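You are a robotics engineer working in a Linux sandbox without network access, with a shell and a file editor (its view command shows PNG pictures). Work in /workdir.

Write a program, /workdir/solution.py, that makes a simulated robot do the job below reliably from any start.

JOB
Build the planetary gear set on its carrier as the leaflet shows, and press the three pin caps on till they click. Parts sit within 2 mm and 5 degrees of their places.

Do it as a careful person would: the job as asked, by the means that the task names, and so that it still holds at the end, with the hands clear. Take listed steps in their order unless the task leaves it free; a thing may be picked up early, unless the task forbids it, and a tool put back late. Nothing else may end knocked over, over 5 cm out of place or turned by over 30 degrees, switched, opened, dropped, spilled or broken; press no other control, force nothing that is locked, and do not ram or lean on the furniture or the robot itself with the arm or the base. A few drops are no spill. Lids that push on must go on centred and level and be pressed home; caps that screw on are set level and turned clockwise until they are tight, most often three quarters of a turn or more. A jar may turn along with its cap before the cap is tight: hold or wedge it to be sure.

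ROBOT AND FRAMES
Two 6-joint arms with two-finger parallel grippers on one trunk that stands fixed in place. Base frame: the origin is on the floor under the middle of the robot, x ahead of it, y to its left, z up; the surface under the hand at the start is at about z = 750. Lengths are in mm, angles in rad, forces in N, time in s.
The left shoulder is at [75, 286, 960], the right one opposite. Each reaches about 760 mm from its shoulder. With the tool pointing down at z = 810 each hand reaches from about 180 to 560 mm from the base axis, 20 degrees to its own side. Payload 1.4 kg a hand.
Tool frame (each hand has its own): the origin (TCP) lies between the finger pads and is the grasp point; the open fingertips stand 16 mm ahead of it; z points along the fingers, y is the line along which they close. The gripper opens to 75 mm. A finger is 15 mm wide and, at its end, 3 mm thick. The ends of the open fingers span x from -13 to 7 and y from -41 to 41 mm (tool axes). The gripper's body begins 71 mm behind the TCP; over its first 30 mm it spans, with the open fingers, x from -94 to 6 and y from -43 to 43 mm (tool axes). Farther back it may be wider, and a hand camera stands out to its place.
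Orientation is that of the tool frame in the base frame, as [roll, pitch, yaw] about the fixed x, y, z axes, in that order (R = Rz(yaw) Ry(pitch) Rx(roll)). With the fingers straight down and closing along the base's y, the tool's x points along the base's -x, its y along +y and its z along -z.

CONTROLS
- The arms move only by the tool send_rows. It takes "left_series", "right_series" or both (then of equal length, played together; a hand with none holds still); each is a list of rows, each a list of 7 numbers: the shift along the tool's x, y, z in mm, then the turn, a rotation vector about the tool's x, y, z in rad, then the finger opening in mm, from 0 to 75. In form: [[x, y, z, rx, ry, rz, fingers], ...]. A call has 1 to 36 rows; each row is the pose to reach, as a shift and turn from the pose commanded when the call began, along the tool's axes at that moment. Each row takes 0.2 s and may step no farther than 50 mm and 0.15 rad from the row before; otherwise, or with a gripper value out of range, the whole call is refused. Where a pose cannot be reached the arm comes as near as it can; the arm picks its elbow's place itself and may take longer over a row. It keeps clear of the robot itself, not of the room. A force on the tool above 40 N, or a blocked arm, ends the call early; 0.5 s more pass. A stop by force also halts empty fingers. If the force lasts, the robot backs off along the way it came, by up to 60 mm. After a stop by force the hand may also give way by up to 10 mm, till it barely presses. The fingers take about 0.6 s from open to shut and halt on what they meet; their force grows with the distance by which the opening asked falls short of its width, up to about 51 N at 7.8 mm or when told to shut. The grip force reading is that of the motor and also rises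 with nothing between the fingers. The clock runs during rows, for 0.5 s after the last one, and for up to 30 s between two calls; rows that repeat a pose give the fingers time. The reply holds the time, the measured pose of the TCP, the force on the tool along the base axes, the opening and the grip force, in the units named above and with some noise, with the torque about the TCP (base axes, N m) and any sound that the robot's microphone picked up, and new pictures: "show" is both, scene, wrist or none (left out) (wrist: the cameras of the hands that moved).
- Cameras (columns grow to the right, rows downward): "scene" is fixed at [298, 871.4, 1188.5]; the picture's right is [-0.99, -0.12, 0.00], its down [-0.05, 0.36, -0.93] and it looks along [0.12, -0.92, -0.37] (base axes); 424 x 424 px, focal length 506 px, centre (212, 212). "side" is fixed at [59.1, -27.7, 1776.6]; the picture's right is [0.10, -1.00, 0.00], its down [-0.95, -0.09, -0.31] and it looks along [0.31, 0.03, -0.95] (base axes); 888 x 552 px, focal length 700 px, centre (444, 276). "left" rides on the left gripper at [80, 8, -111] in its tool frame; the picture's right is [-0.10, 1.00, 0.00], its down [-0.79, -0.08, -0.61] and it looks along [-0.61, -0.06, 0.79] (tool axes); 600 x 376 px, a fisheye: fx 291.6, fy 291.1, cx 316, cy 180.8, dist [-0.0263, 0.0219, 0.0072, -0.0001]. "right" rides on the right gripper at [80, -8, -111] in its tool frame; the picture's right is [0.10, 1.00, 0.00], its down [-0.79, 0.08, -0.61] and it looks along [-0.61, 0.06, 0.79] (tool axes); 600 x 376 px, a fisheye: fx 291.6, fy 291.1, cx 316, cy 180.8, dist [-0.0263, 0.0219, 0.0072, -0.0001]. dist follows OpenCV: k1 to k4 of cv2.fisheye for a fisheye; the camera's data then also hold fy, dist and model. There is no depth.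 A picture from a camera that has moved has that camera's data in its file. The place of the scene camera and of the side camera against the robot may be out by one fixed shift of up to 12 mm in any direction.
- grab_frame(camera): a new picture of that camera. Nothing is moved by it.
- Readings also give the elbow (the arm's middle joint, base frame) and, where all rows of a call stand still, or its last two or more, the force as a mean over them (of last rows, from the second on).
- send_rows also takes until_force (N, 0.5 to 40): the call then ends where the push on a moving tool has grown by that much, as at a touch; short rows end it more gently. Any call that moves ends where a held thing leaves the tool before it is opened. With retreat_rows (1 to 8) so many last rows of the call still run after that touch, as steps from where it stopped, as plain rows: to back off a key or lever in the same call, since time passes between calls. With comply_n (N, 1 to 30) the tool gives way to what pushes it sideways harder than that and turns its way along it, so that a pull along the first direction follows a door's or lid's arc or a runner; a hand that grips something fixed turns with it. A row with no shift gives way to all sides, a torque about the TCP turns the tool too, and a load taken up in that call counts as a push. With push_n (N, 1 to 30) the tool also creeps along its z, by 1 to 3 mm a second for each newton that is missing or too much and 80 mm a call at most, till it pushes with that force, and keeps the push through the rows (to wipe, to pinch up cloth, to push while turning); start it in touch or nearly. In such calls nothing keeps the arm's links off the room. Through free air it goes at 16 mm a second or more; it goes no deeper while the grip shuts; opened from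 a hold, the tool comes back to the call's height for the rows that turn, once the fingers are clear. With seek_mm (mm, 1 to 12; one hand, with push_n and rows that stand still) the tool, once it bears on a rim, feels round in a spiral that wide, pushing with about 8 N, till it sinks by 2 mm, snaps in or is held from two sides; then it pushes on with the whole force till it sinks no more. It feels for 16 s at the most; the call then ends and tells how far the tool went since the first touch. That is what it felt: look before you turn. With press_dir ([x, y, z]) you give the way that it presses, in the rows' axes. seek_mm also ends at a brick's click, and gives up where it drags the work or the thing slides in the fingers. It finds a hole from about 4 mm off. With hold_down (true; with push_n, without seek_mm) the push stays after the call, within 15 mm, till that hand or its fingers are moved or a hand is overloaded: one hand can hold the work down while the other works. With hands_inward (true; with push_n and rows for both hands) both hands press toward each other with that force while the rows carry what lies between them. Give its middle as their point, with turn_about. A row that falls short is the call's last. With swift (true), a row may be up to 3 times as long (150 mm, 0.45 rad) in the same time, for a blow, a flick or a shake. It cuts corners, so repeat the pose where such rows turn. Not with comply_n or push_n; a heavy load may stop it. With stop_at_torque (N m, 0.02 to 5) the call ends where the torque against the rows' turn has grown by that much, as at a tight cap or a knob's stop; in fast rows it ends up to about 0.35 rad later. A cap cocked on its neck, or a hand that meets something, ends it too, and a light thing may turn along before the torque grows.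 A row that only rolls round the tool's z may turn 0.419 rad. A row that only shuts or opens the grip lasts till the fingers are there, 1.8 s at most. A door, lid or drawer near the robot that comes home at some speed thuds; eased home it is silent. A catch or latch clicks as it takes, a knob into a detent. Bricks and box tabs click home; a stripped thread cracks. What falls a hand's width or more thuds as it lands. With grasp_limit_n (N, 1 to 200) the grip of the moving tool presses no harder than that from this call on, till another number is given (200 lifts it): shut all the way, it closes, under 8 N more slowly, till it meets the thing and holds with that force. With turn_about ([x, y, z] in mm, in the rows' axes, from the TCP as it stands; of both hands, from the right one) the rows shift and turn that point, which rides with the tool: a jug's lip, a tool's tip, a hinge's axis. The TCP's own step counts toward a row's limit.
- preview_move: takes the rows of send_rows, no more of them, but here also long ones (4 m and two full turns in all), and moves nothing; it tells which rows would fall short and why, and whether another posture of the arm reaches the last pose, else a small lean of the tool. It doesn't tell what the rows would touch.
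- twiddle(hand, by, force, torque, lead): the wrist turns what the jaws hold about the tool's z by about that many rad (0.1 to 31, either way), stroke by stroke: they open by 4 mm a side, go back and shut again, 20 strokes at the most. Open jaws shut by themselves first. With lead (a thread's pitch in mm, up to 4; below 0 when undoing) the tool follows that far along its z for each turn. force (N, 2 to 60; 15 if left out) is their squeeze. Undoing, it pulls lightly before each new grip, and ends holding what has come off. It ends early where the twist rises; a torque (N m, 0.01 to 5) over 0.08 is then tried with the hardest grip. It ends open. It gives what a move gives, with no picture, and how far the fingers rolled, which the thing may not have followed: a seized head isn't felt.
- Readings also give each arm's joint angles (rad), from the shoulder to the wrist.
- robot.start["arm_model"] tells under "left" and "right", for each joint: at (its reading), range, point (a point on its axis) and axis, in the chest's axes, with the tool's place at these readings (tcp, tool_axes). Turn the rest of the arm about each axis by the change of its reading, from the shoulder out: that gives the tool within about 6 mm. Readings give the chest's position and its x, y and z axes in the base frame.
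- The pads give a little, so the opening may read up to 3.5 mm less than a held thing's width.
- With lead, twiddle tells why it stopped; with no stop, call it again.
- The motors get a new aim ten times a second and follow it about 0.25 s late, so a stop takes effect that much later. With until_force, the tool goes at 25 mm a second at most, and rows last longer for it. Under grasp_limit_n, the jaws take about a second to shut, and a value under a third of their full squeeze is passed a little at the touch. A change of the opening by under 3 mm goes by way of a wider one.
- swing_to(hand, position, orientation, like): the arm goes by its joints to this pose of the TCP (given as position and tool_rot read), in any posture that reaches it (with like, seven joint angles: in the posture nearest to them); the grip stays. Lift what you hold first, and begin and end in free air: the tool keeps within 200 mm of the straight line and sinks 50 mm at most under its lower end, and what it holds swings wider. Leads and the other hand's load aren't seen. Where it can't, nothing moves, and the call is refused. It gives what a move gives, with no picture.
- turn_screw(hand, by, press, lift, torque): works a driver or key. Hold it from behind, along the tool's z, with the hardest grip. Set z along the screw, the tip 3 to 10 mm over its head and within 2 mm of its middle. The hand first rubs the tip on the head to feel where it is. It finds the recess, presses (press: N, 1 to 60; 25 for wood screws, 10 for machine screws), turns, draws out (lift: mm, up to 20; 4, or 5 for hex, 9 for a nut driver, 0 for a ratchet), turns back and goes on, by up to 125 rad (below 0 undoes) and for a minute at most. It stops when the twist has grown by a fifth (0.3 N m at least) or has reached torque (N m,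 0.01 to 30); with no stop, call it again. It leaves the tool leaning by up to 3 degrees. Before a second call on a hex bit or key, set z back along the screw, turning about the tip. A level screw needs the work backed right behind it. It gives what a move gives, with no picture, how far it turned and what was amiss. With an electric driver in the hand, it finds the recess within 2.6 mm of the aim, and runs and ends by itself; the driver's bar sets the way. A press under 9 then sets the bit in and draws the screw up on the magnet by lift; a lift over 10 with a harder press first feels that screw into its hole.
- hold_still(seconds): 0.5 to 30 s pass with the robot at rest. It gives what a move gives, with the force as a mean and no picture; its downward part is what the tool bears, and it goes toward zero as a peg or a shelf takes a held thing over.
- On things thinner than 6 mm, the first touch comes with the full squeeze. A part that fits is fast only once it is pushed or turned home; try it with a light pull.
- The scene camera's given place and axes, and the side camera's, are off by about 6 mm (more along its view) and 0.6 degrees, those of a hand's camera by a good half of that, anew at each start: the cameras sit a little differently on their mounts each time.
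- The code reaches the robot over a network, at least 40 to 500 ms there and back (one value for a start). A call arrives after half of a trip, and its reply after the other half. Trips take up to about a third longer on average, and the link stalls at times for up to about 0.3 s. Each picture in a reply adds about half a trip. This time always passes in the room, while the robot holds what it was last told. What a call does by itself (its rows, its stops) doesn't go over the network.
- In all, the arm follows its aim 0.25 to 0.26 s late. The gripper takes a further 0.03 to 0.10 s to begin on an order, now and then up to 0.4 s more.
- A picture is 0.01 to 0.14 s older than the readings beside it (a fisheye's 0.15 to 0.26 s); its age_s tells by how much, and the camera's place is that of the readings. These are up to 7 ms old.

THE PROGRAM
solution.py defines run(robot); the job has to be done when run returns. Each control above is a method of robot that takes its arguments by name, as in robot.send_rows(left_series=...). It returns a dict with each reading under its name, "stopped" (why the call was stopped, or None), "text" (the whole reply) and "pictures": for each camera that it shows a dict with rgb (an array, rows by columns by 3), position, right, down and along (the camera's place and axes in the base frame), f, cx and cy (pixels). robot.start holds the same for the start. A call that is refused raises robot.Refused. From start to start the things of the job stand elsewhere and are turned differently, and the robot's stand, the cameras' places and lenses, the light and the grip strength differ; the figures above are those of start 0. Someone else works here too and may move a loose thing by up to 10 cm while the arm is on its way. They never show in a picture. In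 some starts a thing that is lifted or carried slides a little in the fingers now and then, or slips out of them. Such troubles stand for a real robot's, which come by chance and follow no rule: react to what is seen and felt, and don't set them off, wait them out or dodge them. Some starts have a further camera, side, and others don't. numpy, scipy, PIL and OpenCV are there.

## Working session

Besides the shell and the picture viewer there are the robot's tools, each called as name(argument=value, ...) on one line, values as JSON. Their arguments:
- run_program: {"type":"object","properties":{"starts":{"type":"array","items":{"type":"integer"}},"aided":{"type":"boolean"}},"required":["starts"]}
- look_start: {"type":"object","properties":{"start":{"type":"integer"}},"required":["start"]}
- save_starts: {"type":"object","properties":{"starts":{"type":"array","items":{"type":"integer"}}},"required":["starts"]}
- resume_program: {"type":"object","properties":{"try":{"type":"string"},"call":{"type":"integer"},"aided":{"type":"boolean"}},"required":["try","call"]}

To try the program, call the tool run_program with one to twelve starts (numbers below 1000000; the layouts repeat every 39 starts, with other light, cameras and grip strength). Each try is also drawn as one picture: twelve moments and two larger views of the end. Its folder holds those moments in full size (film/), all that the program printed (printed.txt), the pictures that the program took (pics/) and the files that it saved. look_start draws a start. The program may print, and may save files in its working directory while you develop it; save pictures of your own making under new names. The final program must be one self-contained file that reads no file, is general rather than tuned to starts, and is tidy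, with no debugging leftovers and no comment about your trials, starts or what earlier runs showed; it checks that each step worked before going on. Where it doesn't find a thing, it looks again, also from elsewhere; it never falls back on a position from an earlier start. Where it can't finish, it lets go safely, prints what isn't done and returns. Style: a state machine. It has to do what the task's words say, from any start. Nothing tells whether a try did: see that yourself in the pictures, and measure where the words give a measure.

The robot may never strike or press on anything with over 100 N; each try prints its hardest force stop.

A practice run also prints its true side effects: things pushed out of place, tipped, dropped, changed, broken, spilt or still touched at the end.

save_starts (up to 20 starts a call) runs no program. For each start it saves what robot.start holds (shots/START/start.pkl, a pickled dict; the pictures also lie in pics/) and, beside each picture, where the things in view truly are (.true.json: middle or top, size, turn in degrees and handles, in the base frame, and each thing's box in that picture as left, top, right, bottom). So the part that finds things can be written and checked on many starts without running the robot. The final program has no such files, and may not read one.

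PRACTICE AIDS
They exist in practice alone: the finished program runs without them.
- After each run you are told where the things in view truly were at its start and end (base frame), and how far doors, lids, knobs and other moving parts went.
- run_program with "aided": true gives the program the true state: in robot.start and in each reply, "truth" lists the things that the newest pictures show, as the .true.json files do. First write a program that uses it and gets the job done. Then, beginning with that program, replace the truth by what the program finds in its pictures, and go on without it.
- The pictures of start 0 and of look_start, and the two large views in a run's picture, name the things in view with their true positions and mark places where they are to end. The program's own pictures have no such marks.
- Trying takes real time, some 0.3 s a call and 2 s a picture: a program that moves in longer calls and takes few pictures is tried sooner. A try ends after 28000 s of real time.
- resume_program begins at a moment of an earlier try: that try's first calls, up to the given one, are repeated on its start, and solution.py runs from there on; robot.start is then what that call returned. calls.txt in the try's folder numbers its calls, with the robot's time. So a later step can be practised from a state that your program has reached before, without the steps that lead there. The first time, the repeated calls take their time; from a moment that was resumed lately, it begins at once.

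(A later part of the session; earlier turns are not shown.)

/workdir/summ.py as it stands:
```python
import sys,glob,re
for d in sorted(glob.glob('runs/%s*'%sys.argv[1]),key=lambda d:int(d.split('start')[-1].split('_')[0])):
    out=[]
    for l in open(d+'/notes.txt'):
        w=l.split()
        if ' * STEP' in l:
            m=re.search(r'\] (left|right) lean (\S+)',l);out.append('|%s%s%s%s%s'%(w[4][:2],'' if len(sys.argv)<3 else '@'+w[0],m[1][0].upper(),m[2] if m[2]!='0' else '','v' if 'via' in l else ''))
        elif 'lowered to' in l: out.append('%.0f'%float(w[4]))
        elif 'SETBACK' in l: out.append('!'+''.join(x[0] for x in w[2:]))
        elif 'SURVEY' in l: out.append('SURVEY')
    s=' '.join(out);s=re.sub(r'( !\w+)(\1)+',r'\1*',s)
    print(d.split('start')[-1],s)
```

run_program(starts=[209,224,232,207,221,198,199,220,225,205,226,228])

```text
start 209: the program ran to its end; ended at 1511 s after 623 calls; force stops 0; side effects: none; picture: runs/021_start209/film.png
truly, at the start (base frame, mm): pinion washer middle [227.0, 4.0, 751.0], turned -106.0 degrees; needle bearing middle [401.0, 269.0, 760.0], turned -18.0 degrees; planet pinion middle [283.0, -238.0, 760.0], turned 18.0 degrees; pinion washer middle [427.0, -132.0, 751.0], turned -97.0 degrees; needle bearing middle [340.0, -256.0, 760.0], turned -177.0 degrees; planet pinion middle [441.0, -75.0, 760.0], turned -100.0 degrees; pinion washer middle [366.0, -171.0, 751.0], turned -63.0 degrees; needle bearing middle [446.0, 2.0, 760.0], turned -108.0 degrees; planet pinion middle [451.0, -243.0, 760.0], turned 143.0 degrees; sun pinion middle [271.0, 64.0, 773.0], turned 57.0 degrees; ring gear middle [479.0, 367.0, 759.0], turned -88.0 degrees; carrier spider middle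 [233.0, 386.0, 758.0], turned 150.0 degrees; pin cap middle [278.0, 126.0, 755.0], turned 136.0 degrees; pin cap middle [269.0, -33.0, 755.0], turned 67.0 degrees; pin cap middle [184.0, -31.0, 755.0], turned -172.0 degrees; planet carrier middle [395.0, 115.0, 786.0], turned -90.0 degrees
truly, at the end (base frame, mm): pinion washer middle [366.0, 131.0, 781.0], turned -93.0 degrees; needle bearing middle [366.0, 132.0, 792.0], turned -42.0 degrees; planet pinion middle [367.0, 131.0, 792.0], turned 150.0 degrees; pinion washer middle [395.0, 82.0, 781.0], turned -175.0 degrees; needle bearing middle [395.0, 83.0, 792.0], turned 119.0 degrees; planet pinion middle [423.0, 133.0, 792.0], turned 58.0 degrees; pinion washer middle [423.0, 132.0, 781.0], turned -22.0 degrees; needle bearing middle [423.0, 132.0, 792.0], turned -79.0 degrees; planet pinion middle [395.0, 83.0, 792.0], turned -140.0 degrees; sun pinion middle [395.0, 115.0, 805.0], turned 91.0 degrees; ring gear middle [393.0, 116.0, 789.0], turned -81.0 degrees; carrier spider middle [388.0, 119.0, 810.0], turned 150.0 degrees; pin cap middle [395.0, 82.0, 812.0], turned 105.0 degrees; pin cap middle [423.0, 132.0, 812.0], turned 137.0 degrees; pin cap middle [366.0, 132.0, 812.0], turned 167.0 degrees; red plug middle [260.0, -362.0, 758.0], turned 0.0 degrees
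Setback: the fingers did not close on the washer
Setback: the bearing is no longer there
left to do 0 real 2024

start 224: the program ran to its end; ended at 1898 s after 748 calls; force stops 0; side effects: none; picture: runs/021_start224/film.png
truly, at the start (base frame, mm): pinion washer middle [349.0, -143.0, 751.0], turned -55.0 degrees; needle bearing middle [236.0, -71.0, 760.0], turned -66.0 degrees; planet pinion middle [434.0, -133.0, 760.0], turned 160.0 degrees; pinion washer middle [200.0, -210.0, 751.0], turned -82.0 degrees; needle bearing middle [247.0, -121.0, 760.0], turned -23.0 degrees; planet pinion middle [346.0, -365.0, 760.0], turned -112.0 degrees; pinion washer middle [397.0, -228.0, 751.0], turned -116.0 degrees; needle bearing middle [287.0, 68.0, 760.0], turned 64.0 degrees; planet pinion middle [210.0, -286.0, 760.0], turned 165.0 degrees; sun pinion middle [485.0, 64.0, 773.0], turned -7.0 degrees; ring gear middle [372.0, 207.0, 759.0], turned -114.0 degrees; carrier spider middle [194.0, 204.0, 758.0], turned 117.0 degrees; pin cap middle [473.0, -251.0, 755.0], turned -145.0 degrees; pin cap middle [336.0, -213.0, 755.0], turned 33.0 degrees; pin cap middle [373.0, -306.0, 755.0], turned 37.0 degrees; planet carrier middle [345.0, -35.0, 786.0], turned -90.0 degrees
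truly, at the end (base frame, mm): pinion washer middle [373.0, -19.0, 781.0], turned -48.0 degrees; needle bearing middle [317.0, -18.0, 792.0], turned -68.0 degrees; planet pinion middle [373.0, -18.0, 792.0], turned -176.0 degrees; pinion washer middle [345.0, -68.0, 781.0], turned -163.0 degrees; needle bearing middle [345.0, -68.0, 792.0], turned -28.0 degrees; planet pinion middle [345.0, -67.0, 792.0], turned -10.0 degrees; pinion washer middle [316.0, -18.0, 781.0], turned -24.0 degrees; needle bearing middle [374.0, -18.0, 792.0], turned 35.0 degrees; planet pinion middle [317.0, -18.0, 792.0], turned -57.0 degrees; sun pinion middle [345.0, -35.0, 805.0], turned 2.0 degrees; ring gear middle [345.0, -34.0, 789.0], turned -170.0 degrees; carrier spider middle [338.0, -31.0, 810.0], turned 150.0 degrees; pin cap middle [345.0, -68.0, 812.0], turned -65.0 degrees; pin cap middle [374.0, -19.0, 812.0], turned 53.0 degrees; pin cap middle [317.0, -18.0, 812.0], turned 8.0 degrees; blue plug middle [300.0, -512.0, 758.0], turned 0.0 degrees
Setback: the bearing is no longer there
left to do 0 real 2336

start 232: the program ran to its end; ended at 1567 s after 616 calls; force stops 0; side effects: none; picture: runs/021_start232/film.png
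truly, at the start (base frame, mm): pinion washer middle [332.0, -14.0, 760.0], turned -100.0 degrees; needle bearing middle [441.0, -55.0, 760.0], turned 97.0 degrees; planet pinion middle [409.0, 1.0, 760.0], turned -50.0 degrees; pinion washer middle [369.0, -105.0, 751.0], turned -62.0 degrees; needle bearing middle [258.0, 15.0, 760.0], turned 105.0 degrees; planet pinion middle [222.0, -63.0, 760.0], turned -170.0 degrees; pinion washer middle [279.0, -118.0, 751.0], turned -66.0 degrees; needle bearing middle [493.0, -55.0, 760.0], turned -3.0 degrees; planet pinion middle [416.0, -255.0, 760.0], turned -170.0 degrees; sun pinion middle [276.0, 284.0, 773.0], turned -115.0 degrees; ring gear middle [487.0, 333.0, 759.0], turned 97.0 degrees; carrier spider middle [369.0, 344.0, 758.0], turned -178.0 degrees; pin cap middle [282.0, 104.0, 755.0], turned 8.0 degrees; pin cap middle [431.0, -133.0, 755.0], turned -12.0 degrees; pin cap middle [493.0, 75.0, 755.0], turned 153.0 degrees; red plug middle [260.0, -362.0, 758.0], turned 0.0 degrees
truly, at the end (base frame, mm): pinion washer middle [395.0, 83.0, 781.0], turned -68.0 degrees; needle bearing middle [395.0, 83.0, 792.0], turned 91.0 degrees; planet pinion middle [424.0, 132.0, 792.0], turned 4.0 degrees; pinion washer middle [424.0, 132.0, 781.0], turned -94.0 degrees; needle bearing middle [367.0, 133.0, 792.0], turned 125.0 degrees; planet pinion middle [394.0, 83.0, 792.0], turned 147.0 degrees; pinion washer middle [366.0, 132.0, 781.0], turned -38.0 degrees; needle bearing middle [424.0, 132.0, 792.0], turned 12.0 degrees; planet pinion middle [367.0, 133.0, 792.0], turned -20.0 degrees; sun pinion middle [395.0, 116.0, 805.0], turned -153.0 degrees; ring gear middle [395.0, 116.0, 789.0], turned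 111.0 degrees; carrier spider middle [388.0, 120.0, 810.0], turned 149.0 degrees; pin cap middle [424.0, 132.0, 812.0], turned 59.0 degrees; pin cap middle [395.0, 82.0, 812.0], turned 69.0 degrees; pin cap middle [367.0, 132.0, 812.0], turned 153.0 degrees; yellow plug middle [305.0, -362.0, 758.0], turned 0.0 degrees
Setback: stopped in row 9 (left hand): the held thing left the tool; the commanded pose is now the measured one
left to do 0 real 2004

start 207: the program ran to its end; ended at 3392 s after 1385 calls; force stops 1, the hardest at 40 N; side effects: none; picture: runs/021_start207/film.png
truly, at the start (base frame, mm): pinion washer middle [428.0, -91.0, 756.0], turned -90.0 degrees; needle bearing middle [477.0, -158.0, 760.0], turned -23.0 degrees; planet pinion middle [514.0, -106.0, 760.0], turned 28.0 degrees; pinion washer middle [520.0, -213.0, 751.0], turned -111.0 degrees; needle bearing middle [398.0, -40.0, 760.0], turned -52.0 degrees; planet pinion middle [312.0, -48.0, 760.0], turned -80.0 degrees; pinion washer middle [381.0, -227.0, 751.0], turned -105.0 degrees; needle bearing middle [321.0, -187.0, 760.0], turned 124.0 degrees; planet pinion middle [289.0, -136.0, 760.0], turned -173.0 degrees; sun pinion middle [342.0, 237.0, 773.0], turned 69.0 degrees; ring gear middle [549.0, 181.0, 759.0], turned -20.0 degrees; carrier spider middle [362.0, 107.0, 758.0], turned 149.0 degrees; pin cap middle [720.0, -206.0, 755.0], turned 33.0 degrees; pin cap middle [637.0, -167.0, 755.0], turned 15.0 degrees; pin cap middle [616.0, -246.0, 755.0], turned -11.0 degrees; red plug middle [360.0, -462.0, 758.0], turned 0.0 degrees
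truly, at the end (base frame, mm): pinion washer middle [491.0, -123.0, 773.0], turned -154.0 degrees; needle bearing middle [521.0, -172.0, 784.0], turned -39.0 degrees; planet pinion middle [521.0, -172.0, 784.0], turned -24.0 degrees; pinion washer middle [521.0, -171.0, 773.0], turned -141.0 degrees; needle bearing middle [492.0, -123.0, 784.0], turned -86.0 degrees; planet pinion middle [491.0, -123.0, 784.0], turned -120.0 degrees; pinion washer middle [464.0, -173.0, 773.0], turned 138.0 degrees; needle bearing middle [464.0, -173.0, 784.0], turned -39.0 degrees; planet pinion middle [464.0, -173.0, 784.0], turned 29.0 degrees; sun pinion middle [492.0, -156.0, 797.0], turned 86.0 degrees; ring gear middle [492.0, -157.0, 781.0], turned -125.0 degrees; carrier spider middle [492.0, -147.0, 802.0], turned 91.0 degrees; pin cap middle [947.0, -172.0, 758.0], turned -177.0 degrees; pin cap middle [681.0, 254.0, 758.0], turned 39.0 degrees; pin cap middle [504.0, -257.0, 755.0], turned -12.0 degrees; red plug middle [360.0, -462.0, 758.0], turned 0.0 degrees
Setback: stopped in row 6 (right hand): the arm was blocked; the commanded pose is now the measured one
Setback: stopped in row 12 (right hand): the force on the tool passed its limit at 40 N (the readings are from after the stop); the commanded pose is now the measured one
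Setback: the fingers did not close on the cap
Setback: the cap does not go in
Setback: the cap does not go in
Setback: the cap does not go in
Setback: the cap does not go in
Setback: the cap does not go in
Setback: the cap does not go in
Setback: the cap does not go in
left to do 3 real 4465

start 221: the program ran to its end; ended at 1438 s after 609 calls; force stops 0; side effects: none; picture: runs/021_start221/film.png
truly, at the start (base frame, mm): pinion washer middle [318.0, -40.0, 751.0], turned -100.0 degrees; needle bearing middle [517.0, -53.0, 760.0], turned 140.0 degrees; planet pinion middle [551.0, 32.0, 760.0], turned -89.0 degrees; pinion washer middle [259.0, -60.0, 751.0], turned -66.0 degrees; needle bearing middle [330.0, 150.0, 760.0], turned 170.0 degrees; planet pinion middle [436.0, -12.0, 760.0], turned -96.0 degrees; pinion washer middle [374.0, -176.0, 753.0], turned -61.0 degrees; needle bearing middle [462.0, -70.0, 760.0], turned -51.0 degrees; planet pinion middle [312.0, -175.0, 760.0], turned 164.0 degrees; sun pinion middle [264.0, 167.0, 773.0], turned 13.0 degrees; ring gear middle [458.0, 307.0, 759.0], turned -87.0 degrees; carrier spider middle [313.0, 352.0, 758.0], turned 121.0 degrees; pin cap middle [312.0, -83.0, 755.0], turned 44.0 degrees; pin cap middle [271.0, 113.0, 755.0], turned 48.0 degrees; pin cap middle [715.0, -92.0, 755.0], turned -28.0 degrees; planet carrier middle [445.0, 115.0, 786.0], turned -90.0 degrees
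truly, at the end (base frame, mm): pinion washer middle [475.0, 129.0, 781.0], turned -81.0 degrees; needle bearing middle [418.0, 134.0, 792.0], turned 170.0 degrees; planet pinion middle [418.0, 134.0, 792.0], turned -96.0 degrees; pinion washer middle [442.0, 82.0, 781.0], turned -49.0 degrees; needle bearing middle [442.0, 83.0, 792.0], turned 149.0 degrees; planet pinion middle [474.0, 130.0, 792.0], turned -44.0 degrees; pinion washer middle [418.0, 135.0, 781.0], turned -18.0 degrees; needle bearing middle [474.0, 129.0, 792.0], turned -31.0 degrees; planet pinion middle [442.0, 83.0, 792.0], turned 145.0 degrees; sun pinion middle [445.0, 115.0, 805.0], turned 46.0 degrees; ring gear middle [444.0, 116.0, 789.0], turned -162.0 degrees; carrier spider middle [438.0, 120.0, 810.0], turned 145.0 degrees; pin cap middle [418.0, 134.0, 812.0], turned 73.0 degrees; pin cap middle [475.0, 129.0, 812.0], turned 97.0 degrees; pin cap middle [442.0, 82.0, 812.0], turned -10.0 degrees; red plug middle [310.0, -362.0, 758.0], turned 0.0 degrees
left to do 0 real 1998

start 198: the program ran to its end; ended at 1961 s after 797 calls; force stops 0; side effects: none; picture: runs/021_start198/film.png
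truly, at the start (base frame, mm): pinion washer middle [348.0, 1.0, 751.0], turned -83.0 degrees; needle bearing middle [263.0, 198.0, 760.0], turned 75.0 degrees; planet pinion middle [245.0, -102.0, 760.0], turned 61.0 degrees; pinion washer middle [313.0, -58.0, 751.0], turned -68.0 degrees; needle bearing middle [351.0, 127.0, 760.0], turned -10.0 degrees; planet pinion middle [515.0, -195.0, 760.0], turned 125.0 degrees; pinion washer middle [445.0, -141.0, 751.0], turned -57.0 degrees; needle bearing middle [270.0, -268.0, 760.0], turned 97.0 degrees; planet pinion middle [466.0, -55.0, 760.0], turned -37.0 degrees; sun pinion middle [313.0, 186.0, 773.0], turned -15.0 degrees; ring gear middle [501.0, 242.0, 759.0], turned -98.0 degrees; carrier spider middle [289.0, 295.0, 758.0], turned 116.0 degrees; pin cap middle [379.0, 178.0, 755.0], turned 160.0 degrees; pin cap middle [557.0, -59.0, 755.0], turned 15.0 degrees; pin cap middle [328.0, -106.0, 755.0], turned 22.0 degrees; red plug middle [310.0, -412.0, 758.0], turned 0.0 degrees
truly, at the end (base frame, mm): pinion washer middle [473.0, 82.0, 781.0], turned -23.0 degrees; needle bearing middle [473.0, 82.0, 792.0], turned 146.0 degrees; planet pinion middle [473.0, 82.0, 792.0], turned 138.0 degrees; pinion washer middle [417.0, 82.0, 781.0], turned -46.0 degrees; needle bearing middle [417.0, 82.0, 792.0], turned -29.0 degrees; planet pinion middle [444.0, 33.0, 792.0], turned -158.0 degrees; pinion washer middle [444.0, 33.0, 781.0], turned -10.0 degrees; needle bearing middle [444.0, 33.0, 792.0], turned 99.0 degrees; planet pinion middle [417.0, 82.0, 792.0], turned -38.0 degrees; sun pinion middle [445.0, 65.0, 805.0], turned 43.0 degrees; ring gear middle [443.0, 67.0, 789.0], turned -73.0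 degrees; carrier spider middle [452.0, 69.0, 810.0], turned 29.0 degrees; pin cap middle [473.0, 81.0, 812.0], turned 49.0 degrees; pin cap middle [416.0, 82.0, 812.0], turned 27.0 degrees; pin cap middle [444.0, 32.0, 812.0], turned -6.0 degrees; red plug middle [310.0, -412.0, 758.0], turned 0.0 degrees
Setback: the cap does not go in
Setback: stopped in row 3 (left hand): the held thing left the tool; the commanded pose is now the measured one
Setback: the cap does not go in
left to do 0 real 3015

start 199: the program ran to its end; ended at 1445 s after 603 calls; force stops 0; side effects: none; picture: runs/021_start199/film.png
truly, at the start (base frame, mm): pinion washer middle [265.0, -14.0, 751.0], turned -51.0 degrees; needle bearing middle [346.0, 141.0, 760.0], turned -80.0 degrees; planet pinion middle [259.0, -277.0, 760.0], turned -154.0 degrees; pinion washer middle [420.0, -188.0, 751.0], turned -92.0 degrees; needle bearing middle [449.0, -299.0, 760.0], turned 89.0 degrees; planet pinion middle [515.0, -235.0, 760.0], turned -177.0 degrees; pinion washer middle [321.0, -148.0, 751.0], turned -78.0 degrees; needle bearing middle [315.0, 25.0, 760.0], turned 89.0 degrees; planet pinion middle [578.0, 4.0, 760.0], turned -112.0 degrees; sun pinion middle [270.0, -74.0, 773.0], turned 127.0 degrees; ring gear middle [538.0, 248.0, 759.0], turned 0.0 degrees; carrier spider middle [335.0, 301.0, 758.0], turned 21.0 degrees; pin cap middle [458.0, -88.0, 755.0], turned 67.0 degrees; pin cap middle [335.0, 210.0, 755.0], turned 172.0 degrees; pin cap middle [469.0, -161.0, 755.0], turned -82.0 degrees; planet carrier middle [445.0, 65.0, 786.0], turned -90.0 degrees
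truly, at the end (base frame, mm): pinion washer middle [445.0, 32.0, 781.0], turned -43.0 degrees; needle bearing middle [416.0, 82.0, 792.0], turned -80.0 degrees; planet pinion middle [444.0, 32.0, 792.0], turned -128.0 degrees; pinion washer middle [416.0, 82.0, 781.0], turned 38.0 degrees; needle bearing middle [444.0, 32.0, 792.0], turned 36.0 degrees; planet pinion middle [473.0, 82.0, 792.0], turned -73.0 degrees; pinion washer middle [473.0, 82.0, 781.0], turned -36.0 degrees; needle bearing middle [473.0, 82.0, 792.0], turned 145.0 degrees; planet pinion middle [416.0, 81.0, 792.0], turned -105.0 degrees; sun pinion middle [445.0, 65.0, 805.0], turned 141.0 degrees; ring gear middle [443.0, 66.0, 789.0], turned 27.0 degrees; carrier spider middle [444.0, 57.0, 810.0], turned -90.0 degrees; pin cap middle [444.0, 32.0, 812.0], turned 127.0 degrees; pin cap middle [473.0, 82.0, 812.0], turned -147.0 degrees; pin cap middle [416.0, 81.0, 812.0], turned 47.0 degrees; red plug middle [310.0, -412.0, 758.0], turned 0.0 degrees
left to do 0 real 1912

start 220: the program ran to its end; ended at 1732 s after 719 calls; force stops 2, the hardest at 40 N; side effects: none; picture: runs/021_start220/film.png
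truly, at the start (base frame, mm): pinion washer middle [444.0, -78.0, 751.0], turned -115.0 degrees; needle bearing middle [289.0, 138.0, 760.0], turned 9.0 degrees; planet pinion middle [532.0, -166.0, 760.0], turned 37.0 degrees; pinion washer middle [319.0, -127.0, 751.0], turned -67.0 degrees; needle bearing middle [588.0, 78.0, 760.0], turned -112.0 degrees; planet pinion middle [508.0, -71.0, 760.0], turned -4.0 degrees; pinion washer middle [470.0, -231.0, 751.0], turned -89.0 degrees; needle bearing middle [301.0, -203.0, 760.0], turned 9.0 degrees; planet pinion middle [636.0, -171.0, 760.0], turned -18.0 degrees; sun pinion middle [314.0, 194.0, 773.0], turned 132.0 degrees; ring gear middle [432.0, 221.0, 759.0], turned -165.0 degrees; carrier spider middle [306.0, 31.0, 758.0], turned -28.0 degrees; pin cap middle [582.0, -83.0, 755.0], turned -129.0 degrees; pin cap middle [292.0, -86.0, 755.0], turned -82.0 degrees; pin cap middle [248.0, -99.0, 755.0], turned 37.0 degrees; planet carrier middle [445.0, 65.0, 786.0], turned -90.0 degrees
truly, at the end (base frame, mm): needle bearing middle [475.0, 77.0, 792.0], turned 71.0 degrees; planet pinion middle [475.0, 77.0, 792.0], turned 104.0 degrees; pinion washer middle [476.0, 77.0, 781.0], turned 56.0 degrees; needle bearing middle [440.0, 33.0, 792.0], turned -117.0 degrees; planet pinion middle [440.0, 33.0, 792.0], turned 29.0 degrees; pinion washer middle [440.0, 33.0, 781.0], turned -31.0 degrees; needle bearing middle [419.0, 85.0, 792.0], turned -69.0 degrees; planet pinion middle [419.0, 85.0, 792.0], turned 16.0 degrees; sun pinion middle [445.0, 65.0, 805.0], turned 92.0 degrees; ring gear middle [445.0, 67.0, 789.0], turned -149.0 degrees; carrier spider middle [453.0, 68.0, 810.0], turned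 22.0 degrees; pin cap middle [440.0, 33.0, 812.0], turned -68.0 degrees; pin cap middle [476.0, 77.0, 812.0], turned -12.0 degrees; pin cap middle [419.0, 86.0, 812.0], turned 66.0 degrees; red plug middle [310.0, -412.0, 758.0], turned 0.0 degrees; yellow plug middle [355.0, -412.0, 758.0], turned 0.0 degrees
Setback: stopped in row 3 (right hand): the force on the tool passed its limit at 40 N (the readings are from after the stop); the commanded pose is now the measured one
Setback: the arm did not get there
Setback: the arm did not get there
Setback: stopped in row 12 (right hand): the force on the tool passed its limit at 40 N (the readings are from after the stop); the commanded pose is now the measured one
left to do 0 real 2352

start 225: the program ran to its end; ended at 1890 s after 745 calls; force stops 0; side effects: none; picture: runs/021_start225/film.png
truly, at the start (base frame, mm): pinion washer middle [377.0, -73.0, 751.0], turned -75.0 degrees; needle bearing middle [546.0, -169.0, 760.0], turned -78.0 degrees; planet pinion middle [576.0, -81.0, 760.0], turned 168.0 degrees; pinion washer middle [424.0, -97.0, 762.0], turned -94.0 degrees; needle bearing middle [300.0, 15.0, 760.0], turned 61.0 degrees; planet pinion middle [368.0, -281.0, 760.0], turned -33.0 degrees; pinion washer middle [457.0, -215.0, 751.0], turned -91.0 degrees; needle bearing middle [328.0, -74.0, 760.0], turned 37.0 degrees; planet pinion middle [370.0, 41.0, 760.0], turned 149.0 degrees; sun pinion middle [392.0, 290.0, 773.0], turned -35.0 degrees; ring gear middle [567.0, 245.0, 759.0], turned -67.0 degrees; carrier spider middle [374.0, 200.0, 758.0], turned -12.0 degrees; pin cap middle [329.0, -140.0, 755.0], turned 98.0 degrees; pin cap middle [503.0, -99.0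, 755.0], turned 32.0 degrees; pin cap middle [580.0, -140.0, 755.0], turned 93.0 degrees; planet carrier middle [495.0, 65.0, 786.0], turned -90.0 degrees
truly, at the end (base frame, mm): pinion washer middle [466.0, 82.0, 781.0], turned -62.0 degrees; needle bearing middle [523.0, 81.0, 792.0], turned 41.0 degrees; planet pinion middle [467.0, 82.0, 792.0], turned -148.0 degrees; pinion washer middle [494.0, 32.0, 781.0], turned -175.0 degrees; needle bearing middle [494.0, 32.0, 792.0], turned -14.0 degrees; planet pinion middle [495.0, 33.0, 792.0], turned -24.0 degrees; pinion washer middle [523.0, 81.0, 781.0], turned 54.0 degrees; needle bearing middle [466.0, 82.0, 792.0], turned 72.0 degrees; planet pinion middle [523.0, 81.0, 792.0], turned -149.0 degrees; sun pinion middle [494.0, 65.0, 805.0], turned -124.0 degrees; ring gear middle [492.0, 66.0, 789.0], turned -104.0 degrees; carrier spider middle [494.0, 57.0, 810.0], turned -90.0 degrees; pin cap middle [494.0, 32.0, 812.0], turned 48.0 degrees; pin cap middle [523.0, 81.0, 812.0], turned 104.0 degrees; pin cap middle [466.0, 82.0, 812.0], turned 174.0 degrees; red plug middle [360.0, -412.0, 758.0], turned 0.0 degrees
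Setback: the sun is no longer there
Setback: the cap is no longer there
left to do 0 real 2477

start 205: the program ran to its end; ended at 1752 s after 675 calls; force stops 0; side effects: none; picture: runs/021_start205/film.png
truly, at the start (base frame, mm): pinion washer middle [477.0, -2.0, 751.0], turned -97.0 degrees; needle bearing middle [505.0, 301.0, 760.0], turned -79.0 degrees; planet pinion middle [247.0, -34.0, 760.0], turned 84.0 degrees; pinion washer middle [373.0, -15.0, 762.0], turned -91.0 degrees; needle bearing middle [280.0, -188.0, 760.0], turned 27.0 degrees; planet pinion middle [249.0, -130.0, 760.0], turned -160.0 degrees; pinion washer middle [508.0, -73.0, 751.0], turned -127.0 degrees; needle bearing middle [457.0, -53.0, 760.0], turned 178.0 degrees; planet pinion middle [524.0, 65.0, 760.0], turned -70.0 degrees; sun pinion middle [587.0, 164.0, 773.0], turned 157.0 degrees; ring gear middle [394.0, 400.0, 759.0], turned -4.0 degrees; carrier spider middle [263.0, 58.0, 758.0], turned 28.0 degrees; pin cap middle [580.0, 252.0, 755.0], turned -175.0 degrees; pin cap middle [300.0, 209.0, 755.0], turned -25.0 degrees; pin cap middle [457.0, -135.0, 755.0], turned -125.0 degrees; red plug middle [310.0, -312.0, 758.0], turned 0.0 degrees
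truly, at the end (base frame, mm): pinion washer middle [474.0, 182.0, 781.0], turned -67.0 degrees; planet pinion middle [416.0, 182.0, 792.0], turned 112.0 degrees; pinion washer middle [416.0, 182.0, 781.0], turned -89.0 degrees; needle bearing middle [474.0, 181.0, 792.0], turned 78.0 degrees; planet pinion middle [444.0, 133.0, 792.0], turned -164.0 degrees; pinion washer middle [444.0, 132.0, 781.0], turned -97.0 degrees; needle bearing middle [416.0, 182.0, 792.0], turned -169.0 degrees; planet pinion middle [474.0, 181.0, 792.0], turned -17.0 degrees; sun pinion middle [445.0, 166.0, 805.0], turned 147.0 degrees; ring gear middle [445.0, 167.0, 789.0], turned -9.0 degrees; carrier spider middle [438.0, 170.0, 810.0], turned 149.0 degrees; pin cap middle [445.0, 133.0, 812.0], turned 105.0 degrees; pin cap middle [474.0, 182.0, 812.0], turned 3.0 degrees; pin cap middle [417.0, 182.0, 812.0], turned -76.0 degrees; red plug middle [310.0, -312.0, 758.0], turned 0.0 degrees; yellow plug middle [355.0, -312.0, 758.0], turned 0.0 degrees
left to do 0 real 2276

start 226: the program ran to its end; ended at 1551 s after 618 calls; force stops 0; side effects: none; picture: runs/021_start226/film.png
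truly, at the start (base frame, mm): pinion washer middle [433.0, 73.0, 751.0], turned -120.0 degrees; needle bearing middle [497.0, -19.0, 760.0], turned -49.0 degrees; planet pinion middle [280.0, 77.0, 760.0], turned 36.0 degrees; pinion washer middle [451.0, -42.0, 751.0], turned -111.0 degrees; needle bearing middle [558.0, 75.0, 760.0], turned -4.0 degrees; planet pinion middle [464.0, -100.0, 760.0], turned -49.0 degrees; pinion washer middle [388.0, -136.0, 751.0], turned -54.0 degrees; needle bearing middle [566.0, 141.0, 760.0], turned 77.0 degrees; planet pinion middle [339.0, 172.0, 760.0], turned -145.0 degrees; sun pinion middle [352.0, 296.0, 773.0], turned -102.0 degrees; ring gear middle [520.0, 348.0, 759.0], turned -162.0 degrees; carrier spider middle [334.0, 388.0, 758.0], turned -65.0 degrees; pin cap middle [325.0, -32.0, 755.0], turned 145.0 degrees; pin cap middle [303.0, 8.0, 755.0], turned -163.0 degrees; pin cap middle [564.0, -117.0, 755.0], turned -116.0 degrees; red plug middle [310.0, -312.0, 758.0], turned 0.0 degrees
truly, at the end (base frame, mm): pinion washer middle [474.0, 182.0, 781.0], turned -102.0 degrees; needle bearing middle [474.0, 181.0, 792.0], turned -28.0 degrees; planet pinion middle [416.0, 181.0, 792.0], turned 61.0 degrees; pinion washer middle [417.0, 182.0, 781.0], turned -139.0 degrees; needle bearing middle [416.0, 182.0, 792.0], turned 5.0 degrees; planet pinion middle [474.0, 181.0, 792.0], turned 28.0 degrees; pinion washer middle [445.0, 132.0, 781.0], turned -56.0 degrees; needle bearing middle [445.0, 132.0, 792.0], turned 91.0 degrees; planet pinion middle [444.0, 133.0, 792.0], turned -168.0 degrees; sun pinion middle [445.0, 165.0, 805.0], turned -90.0 degrees; ring gear middle [445.0, 166.0, 789.0],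 turned -152.0 degrees; carrier spider middle [445.0, 157.0, 810.0], turned -90.0 degrees; pin cap middle [416.0, 182.0, 812.0], turned 164.0 degrees; pin cap middle [445.0, 132.0, 812.0], turned 177.0 degrees; pin cap middle [474.0, 182.0, 812.0], turned -37.0 degrees; red plug middle [310.0, -312.0, 758.0], turned 0.0 degrees
Setback: the fingers met something on their way round the planet
left to do 0 real 2085

start 228: the program ran to its end; ended at 1852 s after 686 calls; force stops 0; side effects: none; picture: runs/021_start228/film.png
truly, at the start (base frame, mm): pinion washer middle [496.0, -13.0, 751.0], turned -113.0 degrees; needle bearing middle [583.0, 80.0, 760.0], turned -173.0 degrees; planet pinion middle [554.0, -90.0, 760.0], turned 118.0 degrees; pinion washer middle [296.0, -11.0, 751.0], turned -58.0 degrees; needle bearing middle [370.0, -25.0, 760.0], turned -116.0 degrees; planet pinion middle [321.0, -259.0, 760.0], turned 63.0 degrees; pinion washer middle [318.0, -141.0, 751.0], turned -60.0 degrees; needle bearing middle [567.0, 29.0, 760.0], turned -34.0 degrees; planet pinion middle [660.0, -189.0, 760.0], turned -15.0 degrees; sun pinion middle [575.0, 221.0, 773.0], turned -162.0 degrees; ring gear middle [475.0, 352.0, 759.0], turned 155.0 degrees; carrier spider middle [368.0, 84.0, 758.0], turned 161.0 degrees; pin cap middle [366.0, 253.0, 755.0], turned -139.0 degrees; pin cap middle [599.0, -9.0, 755.0], turned 41.0 degrees; pin cap middle [525.0, -171.0, 755.0], turned 121.0 degrees; planet carrier middle [495.0, 115.0, 786.0], turned -90.0 degrees
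truly, at the end (base frame, mm): pinion washer middle [523.0, 132.0, 781.0], turned 81.0 degrees; needle bearing middle [495.0, 83.0, 792.0], turned 174.0 degrees; planet pinion middle [467.0, 132.0, 792.0], turned 153.0 degrees; pinion washer middle [494.0, 82.0, 781.0], turned -92.0 degrees; needle bearing middle [523.0, 132.0, 792.0], turned 6.0 degrees; planet pinion middle [523.0, 132.0, 792.0], turned -153.0 degrees; pinion washer middle [466.0, 132.0, 781.0], turned -23.0 degrees; needle bearing middle [467.0, 132.0, 792.0], turned -79.0 degrees; planet pinion middle [494.0, 83.0, 792.0], turned -15.0 degrees; sun pinion middle [495.0, 115.0, 805.0], turned -175.0 degrees; ring gear middle [494.0, 117.0, 789.0], turned 159.0 degrees; carrier spider middle [495.0, 107.0, 810.0], turned -90.0 degrees; pin cap middle [495.0, 82.0, 812.0], turned 150.0 degrees; pin cap middle [466.0, 132.0, 812.0], turned 92.0 degrees; pin cap middle [523.0, 132.0, 812.0], turned -138.0 degrees; red plug middle [360.0, -362.0, 758.0], turned 0.0 degrees
left to do 0 real 2370
```

```bash
cd /workdir && python3 summ.py 021 n; grep -h -A12 '"ring gear"' shots/0/pics/*.true.json | head -30
```

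```text
198 |wa@73L -0 |wa@107L -1 |wa@142R20 2 |be@174L -0 |be@206L -0 |be@239R20 2 |su@272L 1 |pl@301L -1 |pl@337L20 -0 |pl@377R20 1 |ri@413L -2 |sp@442L -0 |ca@474L10 -3 -2 -3 -5 -6 !tcdngi |ca@590L !sir3(hthtltttcpintmo |ca@611L10 1 |ca@642R30v |ca@664L10 10 10 10 9 9 !tcdngi |ca@739L10 2 |ca@768L10 2
199 |wa@75L10 -1 |wa@112R -0 |wa@150L -0 |be@181L -2 |be@215L -1 |be@248R -3 |su@278L -1 |pl@310Rv |pl@332L -1 |pl@368L30 -1 |pl@407R20 -0 |ri@445L -2 |sp@477L 1 |ca@507L10 1 |ca@539R-10 -2 |ca@572R20 1
205 |wa@75L10 -1 |wa@110Rv |wa@133L -1 |wa@169R10v |wa@192L -1 |be@225L20 -2 |be@256L20 -1 |be@288L -1 |su@320L20 -1 |pl@351L10 -2 |pl@389L 18 18 -2 |pl@460L -2 |ri@497L -1 |sp@530L 0 |ca@564L 1 |ca@595Rv |ca@617L10 1 |ca@647L10 1
207 |wa@78R30 1 |wa@113Rv |wa@139L10 0 |wa@175R -1 |be@206R30 -2 |be@240L10 -1 |be@274R -2 |su@307L -1 |pl@340R30 -0 |pl@378L10 18 -2 |pl@432R -2 |ri@472L10 -2 |sp@507R20 -0 |ca@537R30 -1 !sir6(htawbtcpintmo |ca@590R40v !sir1(htfottpila4N(rafatstcpintmo |ca@596R50v !tfdncotc |ca@622R30 -4 -30 -4 -26 -3 !tcdngi |ca@733R30 -3 -26 -2 -26 -4 !tcdngi |ca@842R30 -5 -28 -2 -33 -4 !tcdngi |ca@950R30 -4 -27 -6 -27 -7 !tcdngi |ca@1060R30 -9 -13 -6 -8 -22 !tcdngi |ca@1166R30 -6 -30 -2 -32 -10 !tcdngi |ca@1277R30 -6 -27 -7 -25 -6 !tcdngi
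209 |wa@75L20 !tfdncotw |wa@95L20 -1 |wa@131L 0 |wa@164L -1 |be@198L -2 |be@232R20 !tbinlt |be@244L -1 |be@276R -2 |su@309L 0 |pl@338L -2 |pl@379R-20 -2 |pl@414R20 -0 |ri@451L -1 |sp@482L -1 |ca@513L 1 |ca@544R-30v |ca@566L10 1 |ca@596L 2
220 |wa@75L -1 |wa@110R !sir3(htfottpila4N(rafatstcpintmo |wa@142R 34 0 |wa@190R10 -0 |be@225L -0 |be@256R !tadngt* |be@296R -2 |be@332L30 -1 |su@367L 0 |pl@397R10v |pl@419L -0 |pl@458R !sir1(htfottpila4N(rafatstcpintmo |pl@464R30v |pl@488L 0 |pl@527R10 -0 |ri@563L -1 |sp@594L -0 |ca@626L10 0 |ca@656L10 -0 |ca@687R20 -1
221 |wa@77L -0 |wa@116L20 -1 |wa@154L 0 |be@186L20 -1 |be@219L20 13 -2 |be@264L -1 |su@295L -0 |pl@325L -2 |pl@361L20 -2 |pl@400L20 -1 |ri@436L -1 |sp@467L -1 |ca@498L 1 |ca@527L10 0 |ca@556R50v |ca@581L 2
224 |wa@78R 0 |wa@110R -0 |wa@143R-20 -1 |be@174R -1 |be@206R !tbinlt |be@219R -1 |be@250R-20 -3 SURVEY SURVEY |su@448L -1 |pl@481R -1 |pl@519R-10 -2 |pl@555R -1 |ri@594L -0 |sp@625L-20 -1 |ca@661R10 1 |ca@690R10 -0 |ca@719R10 -0
225 |wa@78Rv |wa@102L -0 |wa@135L10 -1 |wa@184Rv |wa@207L 0 |be@240R10v |be@262L -2 |be@295L10 -2 |be@328L -1 |su@361L10 !tsinlt |su@372L -1 |pl@404L10 -1 |pl@444R20v |pl@467L10 -0 |pl@506Rv |pl@528L10 -0 |ri@564L -2 |sp@593L10 -0 |ca@625L30 1 |ca@659R20v !tcinlt |ca@664R20v |ca@687L10 2 |ca@717L10 0
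226 |wa@77L -1 |wa@110L10 -1 |wa@143L20 -1 |be@175L20 -1 |be@207L20 -1 |be@239L20 -1 |su@271L 0 |pl@302Rv |pl@324L -2 |pl@362L 0 |pl@398L !tfmsotwrtp |pl@408L -0 |ri@445L -2 |sp@479L -0 |ca@511R20v |ca@533L 1 |ca@561L10 -0 |ca@590L 2
228 |wa@75L -1 |wa@109L10 -2 |wa@145L -1 |be@177L -2 |be@213L30 -0 |be@246L20 -1 |su@280L10 -2 |pl@314Rv |pl@336L -1 |pl@373R20v |pl@395L -2 |pl@433R30v |pl@454L -2 |ri@491L -2 |sp@522L 0 |ca@553Rv |ca@574L10 1 |ca@606R30v |ca@628L10 2 |ca@659L10 2
232 |wa@75L -2 |wa@110L -1 |wa@143R10v |wa@168L -1 |be@200L20 -2 |be@232L -0 |be@264L10 -0 |su@296L -2 |pl@325L 1 |pl@363R -3 |pl@403L-10 !sir9(hthtltttcpintmo |pl@422L -1 |ri@458L -1 |sp@488L -1 |ca@520L 1 |ca@554L10 1 |ca@586R10 0
{"time_s": 0.0, "things": [{"name": "pinion washer", "centre": [392.0, -83.0, 751.0], "size": [24.0, 24.0, 2.0], "yaw": -99.0, "tilt": 0, "foot_top_z": [750.0, 752.0], "box": [215, 147, 231, 161]}, {"name": "needle bearing", "centre": [504.0, -131.0, 760.0], "size": [16.0, 16.0, 20.0], "yaw": -38.0, "tilt": 0, "foot_top_z": [750.0, 770.0]}, {"name": "planet pinion", "centre": [560.0, -246.0, 760.0], "size": [33.0, 33.0, 20.0], "yaw": -79.0, "tilt": 0, "foot_top_z": [750.0, 770.0], "box": [164, 225, 178, 241]}, {"name": "pinion washer", "centre": [463.0, -180.0, 751.0], "size": [24.0, 24.0, 2.0], "yaw": -120.0, "tilt": 0, "foot_top_z": [750.0, 752.0], "box": [177, 188, 191, 199]}, {"name": "needle bearing", "centre": [204.0, -126.0, 760.0], "size": [16.0, 16.0, 20.0], "yaw": -5.0, "tilt": 0, "foot_top_z": [750.0, 770.0], "box": [147, 30, 168, 48]}, {"name": "planet pinion", "centre": [211.0, -218.0, 760.0], "size": [33.0, 33.0, 20.0], "yaw": -166.0, "tilt": 0, "foot_top_z": [750.0, 770.0], "box": [91, 44, 122, 78]}, {"name": "pinion washer", "centre": [326.0, -234.0, 751.0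], "size": [24.0, 24.0, 2.0], "yaw": -86.0, "tilt": 0, "foot_top_z": [750.0, 752.0], "box": [121, 121, 135, 137]}, {"name": "needle bearing", "centre": [500.0, 2.0, 760.0], "size": [16.0, 16.0, 20.0], "yaw": 76.0, "tilt": 0, "foot_top_z": [750.0, 770.0], "box": [285, 200, 295, 216]}, {"name": "planet pinion", "centre": [256.0, -78.0, 760.0], "size": [33.0, 33.0, 20.0], "yaw": -106.0, "tilt": 0, "foot_top_z": [750.0, 770.0], "box": [183, 52, 216, 84]}, {"name": "sun pinion", "centre": [239.0, 54.0, 773.0], "size": [40.0, 39.0, 46.0], "yaw": -108.0, "tilt": 0, "foot_top_z": [750.0, 796.0], "box": [285, 21, 320, 56]}, {"name": "ring gear", "centre": [416.0, 252.0, 759.0], "size": [114.0, 114.0, 19.0], "yaw": 133.0, "tilt": 0, "foot_top_z": [750.0, 769.0], "box": [411, 116, 485, 188]}, {"name": "carrier spider", "centre": [247.0, 291.0, 758.0], "size": [71.0, 78.0, 16.0], "yaw": 2.0, "tilt": 0, "foot_top_z": [750.0, 766.0], "box": [458, 7, 524, 76]}, {"name": "pin cap", "centre": [388.0, -160.0, 755.0], "size": [16.0, 16.0, 11.0], "yaw": 136.0, "tilt": 0, "foot_top_z": [750.0, 761.0], "box": [171, 152, 184, 164]}, {"name": "pin cap", "centre": [307.0, 70.0, 755.0], "size": [16.0, 16.0, 11.0], "yaw": -159.0, "tilt": 0, "foot_top_z": [750.0, 761.0], "box": [316, 82, 329, 96]}, {"name": "pin cap", "centre": [287.0, 125.0, 755.0], "size": [16.0, 16.0, 11.0], "yaw": -6.0, "tilt": 0, "foot_top_z": [750.0, 761.0], "box": [357, 64, 372, 79]}, {"name": "planet carrier", "centre": [395.0, 65.0, 786.0], "size": [116.0, 116.0, 57.0], "yaw": -90.0, "tilt": 0, "foot_top_z": [758.0, 815.0], "box": [280, 117, 368, 192]}]}
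--
{"time_s": 0.0, "things": [{"name": "pinion washer", "centre": [392.0, -83.0, 751.0], "size": [24.0, 24.0, 2.0], "yaw": -99.0, "tilt": 0, "foot_top_z": [750.0, 752.0], "box": [403, 107, 420, 123]}, {"name": "needle bearing", "centre": [504.0, -131.0, 760.0], "size": [16.0, 16.0, 20.0], "yaw": -38.0, "tilt": 0, "foot_top_z": [750.0, 770.0], "box": [360, 172, 373, 189]}, {"name": "planet pinion", "centre": [560.0, -246.0, 760.0], "size": [33.0, 33.0, 20.0], "yaw": -79.0, "tilt": 0, "foot_top_z": [750.0, 770.0], "box": [278, 194, 299, 216]}, {"name": "pinion washer", "centre": [463.0, -180.0, 751.0], "size": [24.0, 24.0, 2.0], "yaw": -120.0, "tilt": 0, "foot_top_z": [750.0, 752.0], "box": [329, 146, 346, 160]}, {"name": "needle bearing", "centre": [204.0, -126.0, 760.0], "size": [16.0, 16.0, 20.0], "yaw": -5.0, "tilt": 0, "foot_top_z": [750.0, 770.0], "box": [400, -36, 423, -19]}, {"name": "planet pinion", "centre": [211.0, -218.0, 760.0], "size": [33.0, 33.0, 20.0], "yaw": -166.0, "tilt": 0, "foot_top_z": [750.0, 770.0], "box": [312, -50, 346, -21]}, {"name": "pinion washer", "centre": [326.0, -234.0, 751.0], "size": [24.0, 24.0, 2.0], "yaw": -86.0, "tilt": 0, "foot_top_z": [750.0, 752.0], "box": [295, 48, 316, 68]}, {"name": "needle bearing", "centre": [500.0, 2.0, 760.0], "size": [16.0, 16.0, 20.0], "yaw": 76.0, "tilt": 0, "foot_top_z": [750.0, 770.0], "box": [437, 175, 450, 189]}, {"name": "planet pinion", "centre": [256.0, -78.0, 760.0], "size": [33.0, 33.0, 20.0], "yaw": -106.0, "tilt": 0, "foot_top_z": [750.0, 770.0], "box": [423, 5, 459, 39]}, {"name": "sun pinion", "centre": [239.0, 54.0, 773.0], "size": [40.0, 39.0, 46.0], "yaw": -108.0, "tilt": 0, "foot_top_z": [750.0, 796.0], "box": [506, 14, 552, 58]}, {"name": "ring gear", "centre": [416.0, 252.0, 759.0], "size":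 [114.0, 114.0, 19.0], "yaw": 133.0, "tilt": 0, "foot_top_z": [750.0, 769.0], "box": [533, 120, 585, 179]}, {"name": "carrier spider", "centre": [247.0, 291.0, 758.0], "size": [71.0, 78.0, 16.0], "yaw": 2.0, "tilt": 0, "foot_top_z": [750.0, 766.0], "box": [589, 48, 630, 102]}, {"name": "pin cap", "centre": [388.0, -160.0, 755.0], "size": [16.0, 16.0, 11.0], "yaw": 136.0, "tilt": 0, "foot_top_z": [750.0, 761.0], "box": [353, 102, 367, 116]}, {"name": "pin cap", "centre": [307.0, 70.0, 755.0], "size": [16.0, 16.0, 11.0], "yaw": -159.0, "tilt": 0, "foot_top_z": [750.0, 761.0], "box": [510, 73, 524, 88]}, {"name": "pin cap", "centre": [287.0, 125.0, 755.0], "size": [16.0, 16.0, 11.0], "yaw": -6.0, "tilt": 0, "foot_top_z": [750.0, 761.0], "box": [538, 68, 552, 84]}, {"name": "planet carrier", "centre": [395.0, 65.0, 786.0], "size": [116.0, 116.0, 57.0], "yaw": -90.0, "tilt": 0, "foot_top_z": [758.0, 815.0], "box": [465, 96, 534, 170]}]}
--
{"time_s": 0.0, "things": [{"name": "pinion washer", "centre": [392.0, -83.0, 751.0], "size": [24.0, 24.0, 2.0], "yaw": -99.0, "tilt": 0, "foot_top_z": [750.0, 752.0], "box": [221, 233, 232, 239]}, {"name": "needle bearing", "centre": [504.0, -131.0, 760.0], "size": [16.0, 16.0, 20.0], "yaw": -38.0, "tilt": 0, "foot_top_z": [750.0, 770.0], "box": [174, 214, 181, 225]}, {"name": "planet pinion", "centre": [560.0, -246.0, 760.0], "size": [33.0, 33.0, 20.0], "yaw": -79.0, "tilt": 0, "foot_top_z": [750.0, 770.0], "box": [156, 194, 171, 206]}, {"name": "pinion washer", "centre": [463.0, -180.0, 751.0], "size": [24.0, 24.0, 2.0], "yaw": -120.0, "tilt": 0, "foot_top_z": [750.0, 752.0], "box": [194, 214, 205, 219]}, {"name": "needle bearing", "centre": [204.0, -126.0, 760.0], "size": [16.0, 16.0, 20.0], "yaw": -5.0, "tilt": 0, "foot_top_z": [750.0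, 770.0], "box": [313, 224, 322, 235]}, {"name": "planet pinion", "centre": [211.0, -218.0, 760.0], "size": [33.0, 33.0, 20.0], "yaw": -166.0, "tilt": 0, "foot_top_z": [750.0, 770.0], "box": [304, 207, 320, 220]}, {"name": "pinion washer", "centre": [326.0, -234.0, 751.0], "size": [24.0, 24.0, 2.0], "yaw": -86.0, "tilt": 0, "foot_top_z": [750.0, 752.0]}, {"name": "needle bearing", "centre": [500.0, 2.0, 760.0], "size": [16.0, 16.0, 20.0], "yaw": 76.0, "tilt": 0, "foot_top_z": [750.0, 770.0], "box": [162, 240, 170, 253]}, {"name": "planet pinion", "centre": [256.0, -78.0, 760.0], "size": [33.0, 33.0, 20.0], "yaw": -106.0, "tilt": 0, "foot_top_z": [750.0, 770.0], "box": [285, 230, 302, 245]}, {"name": "sun pinion", "centre": [239.0, 54.0, 773.0], "size": [40.0, 39.0, 46.0], "yaw": -108.0, "tilt": 0, "foot_top_z": [750.0, 796.0], "box": [293, 247, 316, 278]}, {"name": "ring gear", "centre": [416.0, 252.0, 759.0], "size": [114.0, 114.0, 19.0], "yaw": 133.0, "tilt": 0, "foot_top_z": [750.0, 769.0], "box": [146, 298, 225, 353]}, {"name": "carrier spider", "centre": [247.0, 291.0, 758.0], "size": [71.0, 78.0, 16.0], "yaw": 2.0, "tilt": 0, "foot_top_z": [750.0, 766.0], "box": [279, 338, 335, 377]}, {"name": "pin cap", "centre": [388.0, -160.0, 755.0], "size": [16.0, 16.0, 11.0], "yaw": 136.0, "tilt": 0, "foot_top_z": [750.0, 761.0], "box": [228, 216, 235, 224]}, {"name": "pin cap", "centre": [307.0, 70.0, 755.0], "size": [16.0, 16.0, 11.0], "yaw": -159.0, "tilt": 0, "foot_top_z": [750.0, 761.0], "box": [260, 268, 270, 277]}, {"name": "pin cap", "centre": [287.0, 125.0, 755.0], "size": [16.0, 16.0, 11.0], "yaw": -6.0, "tilt": 0, "foot_top_z": [750.0, 761.0], "box": [272, 284, 282, 294]}, {"name": "planet carrier", "centre": [395.0, 65.0, 786.0], "size": [116.0, 116.0, 57.0], "yaw":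 -90.0, "tilt": 0, "foot_top_z": [758.0, 815.0], "box": [183, 229, 249, 275]}]}
--
{"time_s": 0.0, "things": [{"name": "pinion washer", "centre": [392.0, -83.0, 751.0], "size": [24.0, 24.0, 2.0], "yaw": -99.0, "tilt": 0, "foot_top_z": [750.0, 752.0], "box": [495, 270, 511, 286]}, {"name": "needle bearing", "centre": [504.0, -131.0, 760.0], "size": [16.0, 16.0, 20.0], "yaw": -38.0, "tilt": 0, "foot_top_z": [750.0, 770.0], "box": [533, 204, 545, 218]}, {"name": "planet pinion", "centre": [560.0, -246.0, 760.0], "size": [33.0, 33.0, 20.0], "yaw": -79.0, "tilt": 0, "foot_top_z": [750.0, 770.0], "box": [602, 174, 626, 191]}, {"name": "pinion washer", "centre": [463.0, -180.0, 751.0], "size": [24.0, 24.0, 2.0], "yaw": -120.0, "tilt": 0, "foot_top_z": [750.0, 752.0], "box": [561, 233, 576, 248]}, {"name": "needle bearing", "centre": [204.0, -126.0, 760.0], "size": [16.0, 16.0, 20.0], "yaw": -5.0, "tilt": 0, "foot_top_z": [750.0, 770.0], "box": [517, 396, 530, 409]}, {"name": "planet pinion", "centre": [211.0, -218.0, 760.0], "size": [33.0, 33.0, 20.0], "yaw": -166.0, "tilt": 0, "foot_top_z": [750.0, 770.0], "box": [575, 392, 601, 417]}, {"name": "pinion washer", "centre": [326.0, -234.0, 751.0], "size": [24.0, 24.0, 2.0], "yaw": -86.0, "tilt": 0, "foot_top_z": [750.0, 752.0], "box": [592, 321, 609, 337]}, {"name": "needle bearing", "centre": [500.0, 2.0, 760.0], "size": [16.0, 16.0, 20.0], "yaw": 76.0, "tilt": 0, "foot_top_z": [750.0, 770.0], "box": [449, 199, 459, 213]}, {"name": "planet pinion", "centre": [256.0, -78.0, 760.0], "size": [33.0, 33.0, 20.0], "yaw": -106.0, "tilt": 0, "foot_top_z": [750.0, 770.0], "box": [481, 352, 505, 377]}, {"name": "sun pinion", "centre": [239.0, 54.0, 773.0], "size": [40.0, 39.0, 46.0], "yaw": -108.0, "tilt": 0, "foot_top_z": [750.0, 796.0],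 "box": [388, 353, 415, 381]}, {"name": "ring gear", "centre": [416.0, 252.0, 759.0], "size": [114.0, 114.0, 19.0], "yaw": 133.0, "tilt": 0, "foot_top_z": [750.0, 769.0], "box": [291, 265, 316, 278]}, {"name": "carrier spider", "centre": [247.0, 291.0, 758.0], "size": [71.0, 78.0, 16.0], "yaw": 2.0, "tilt": 0, "foot_top_z": [750.0, 766.0], "box": [215, 324, 268, 372]}, {"name": "pin cap", "centre": [388.0, -160.0, 755.0], "size": [16.0, 16.0, 11.0], "yaw": 136.0, "tilt": 0, "foot_top_z": [750.0, 761.0], "box": [548, 279, 559, 291]}, {"name": "pin cap", "centre": [307.0, 70.0, 755.0], "size": [16.0, 16.0, 11.0], "yaw": -159.0, "tilt": 0, "foot_top_z": [750.0, 761.0], "box": [391, 315, 402, 327]}, {"name": "pin cap", "centre": [287.0, 125.0, 755.0], "size": [16.0, 16.0, 11.0], "yaw": -6.0, "tilt": 0, "foot_top_z": [750.0, 761.0], "box": [357, 325, 365, 337]}, {"name": "planet carrier", "centre": [395.0, 65.0, 786.0], "size": [116.0, 116.0, 57.0], "yaw": -90.0, "tilt": 0, "foot_top_z": [758.0, 815.0], "box": [389, 240, 445, 300]}]}
```

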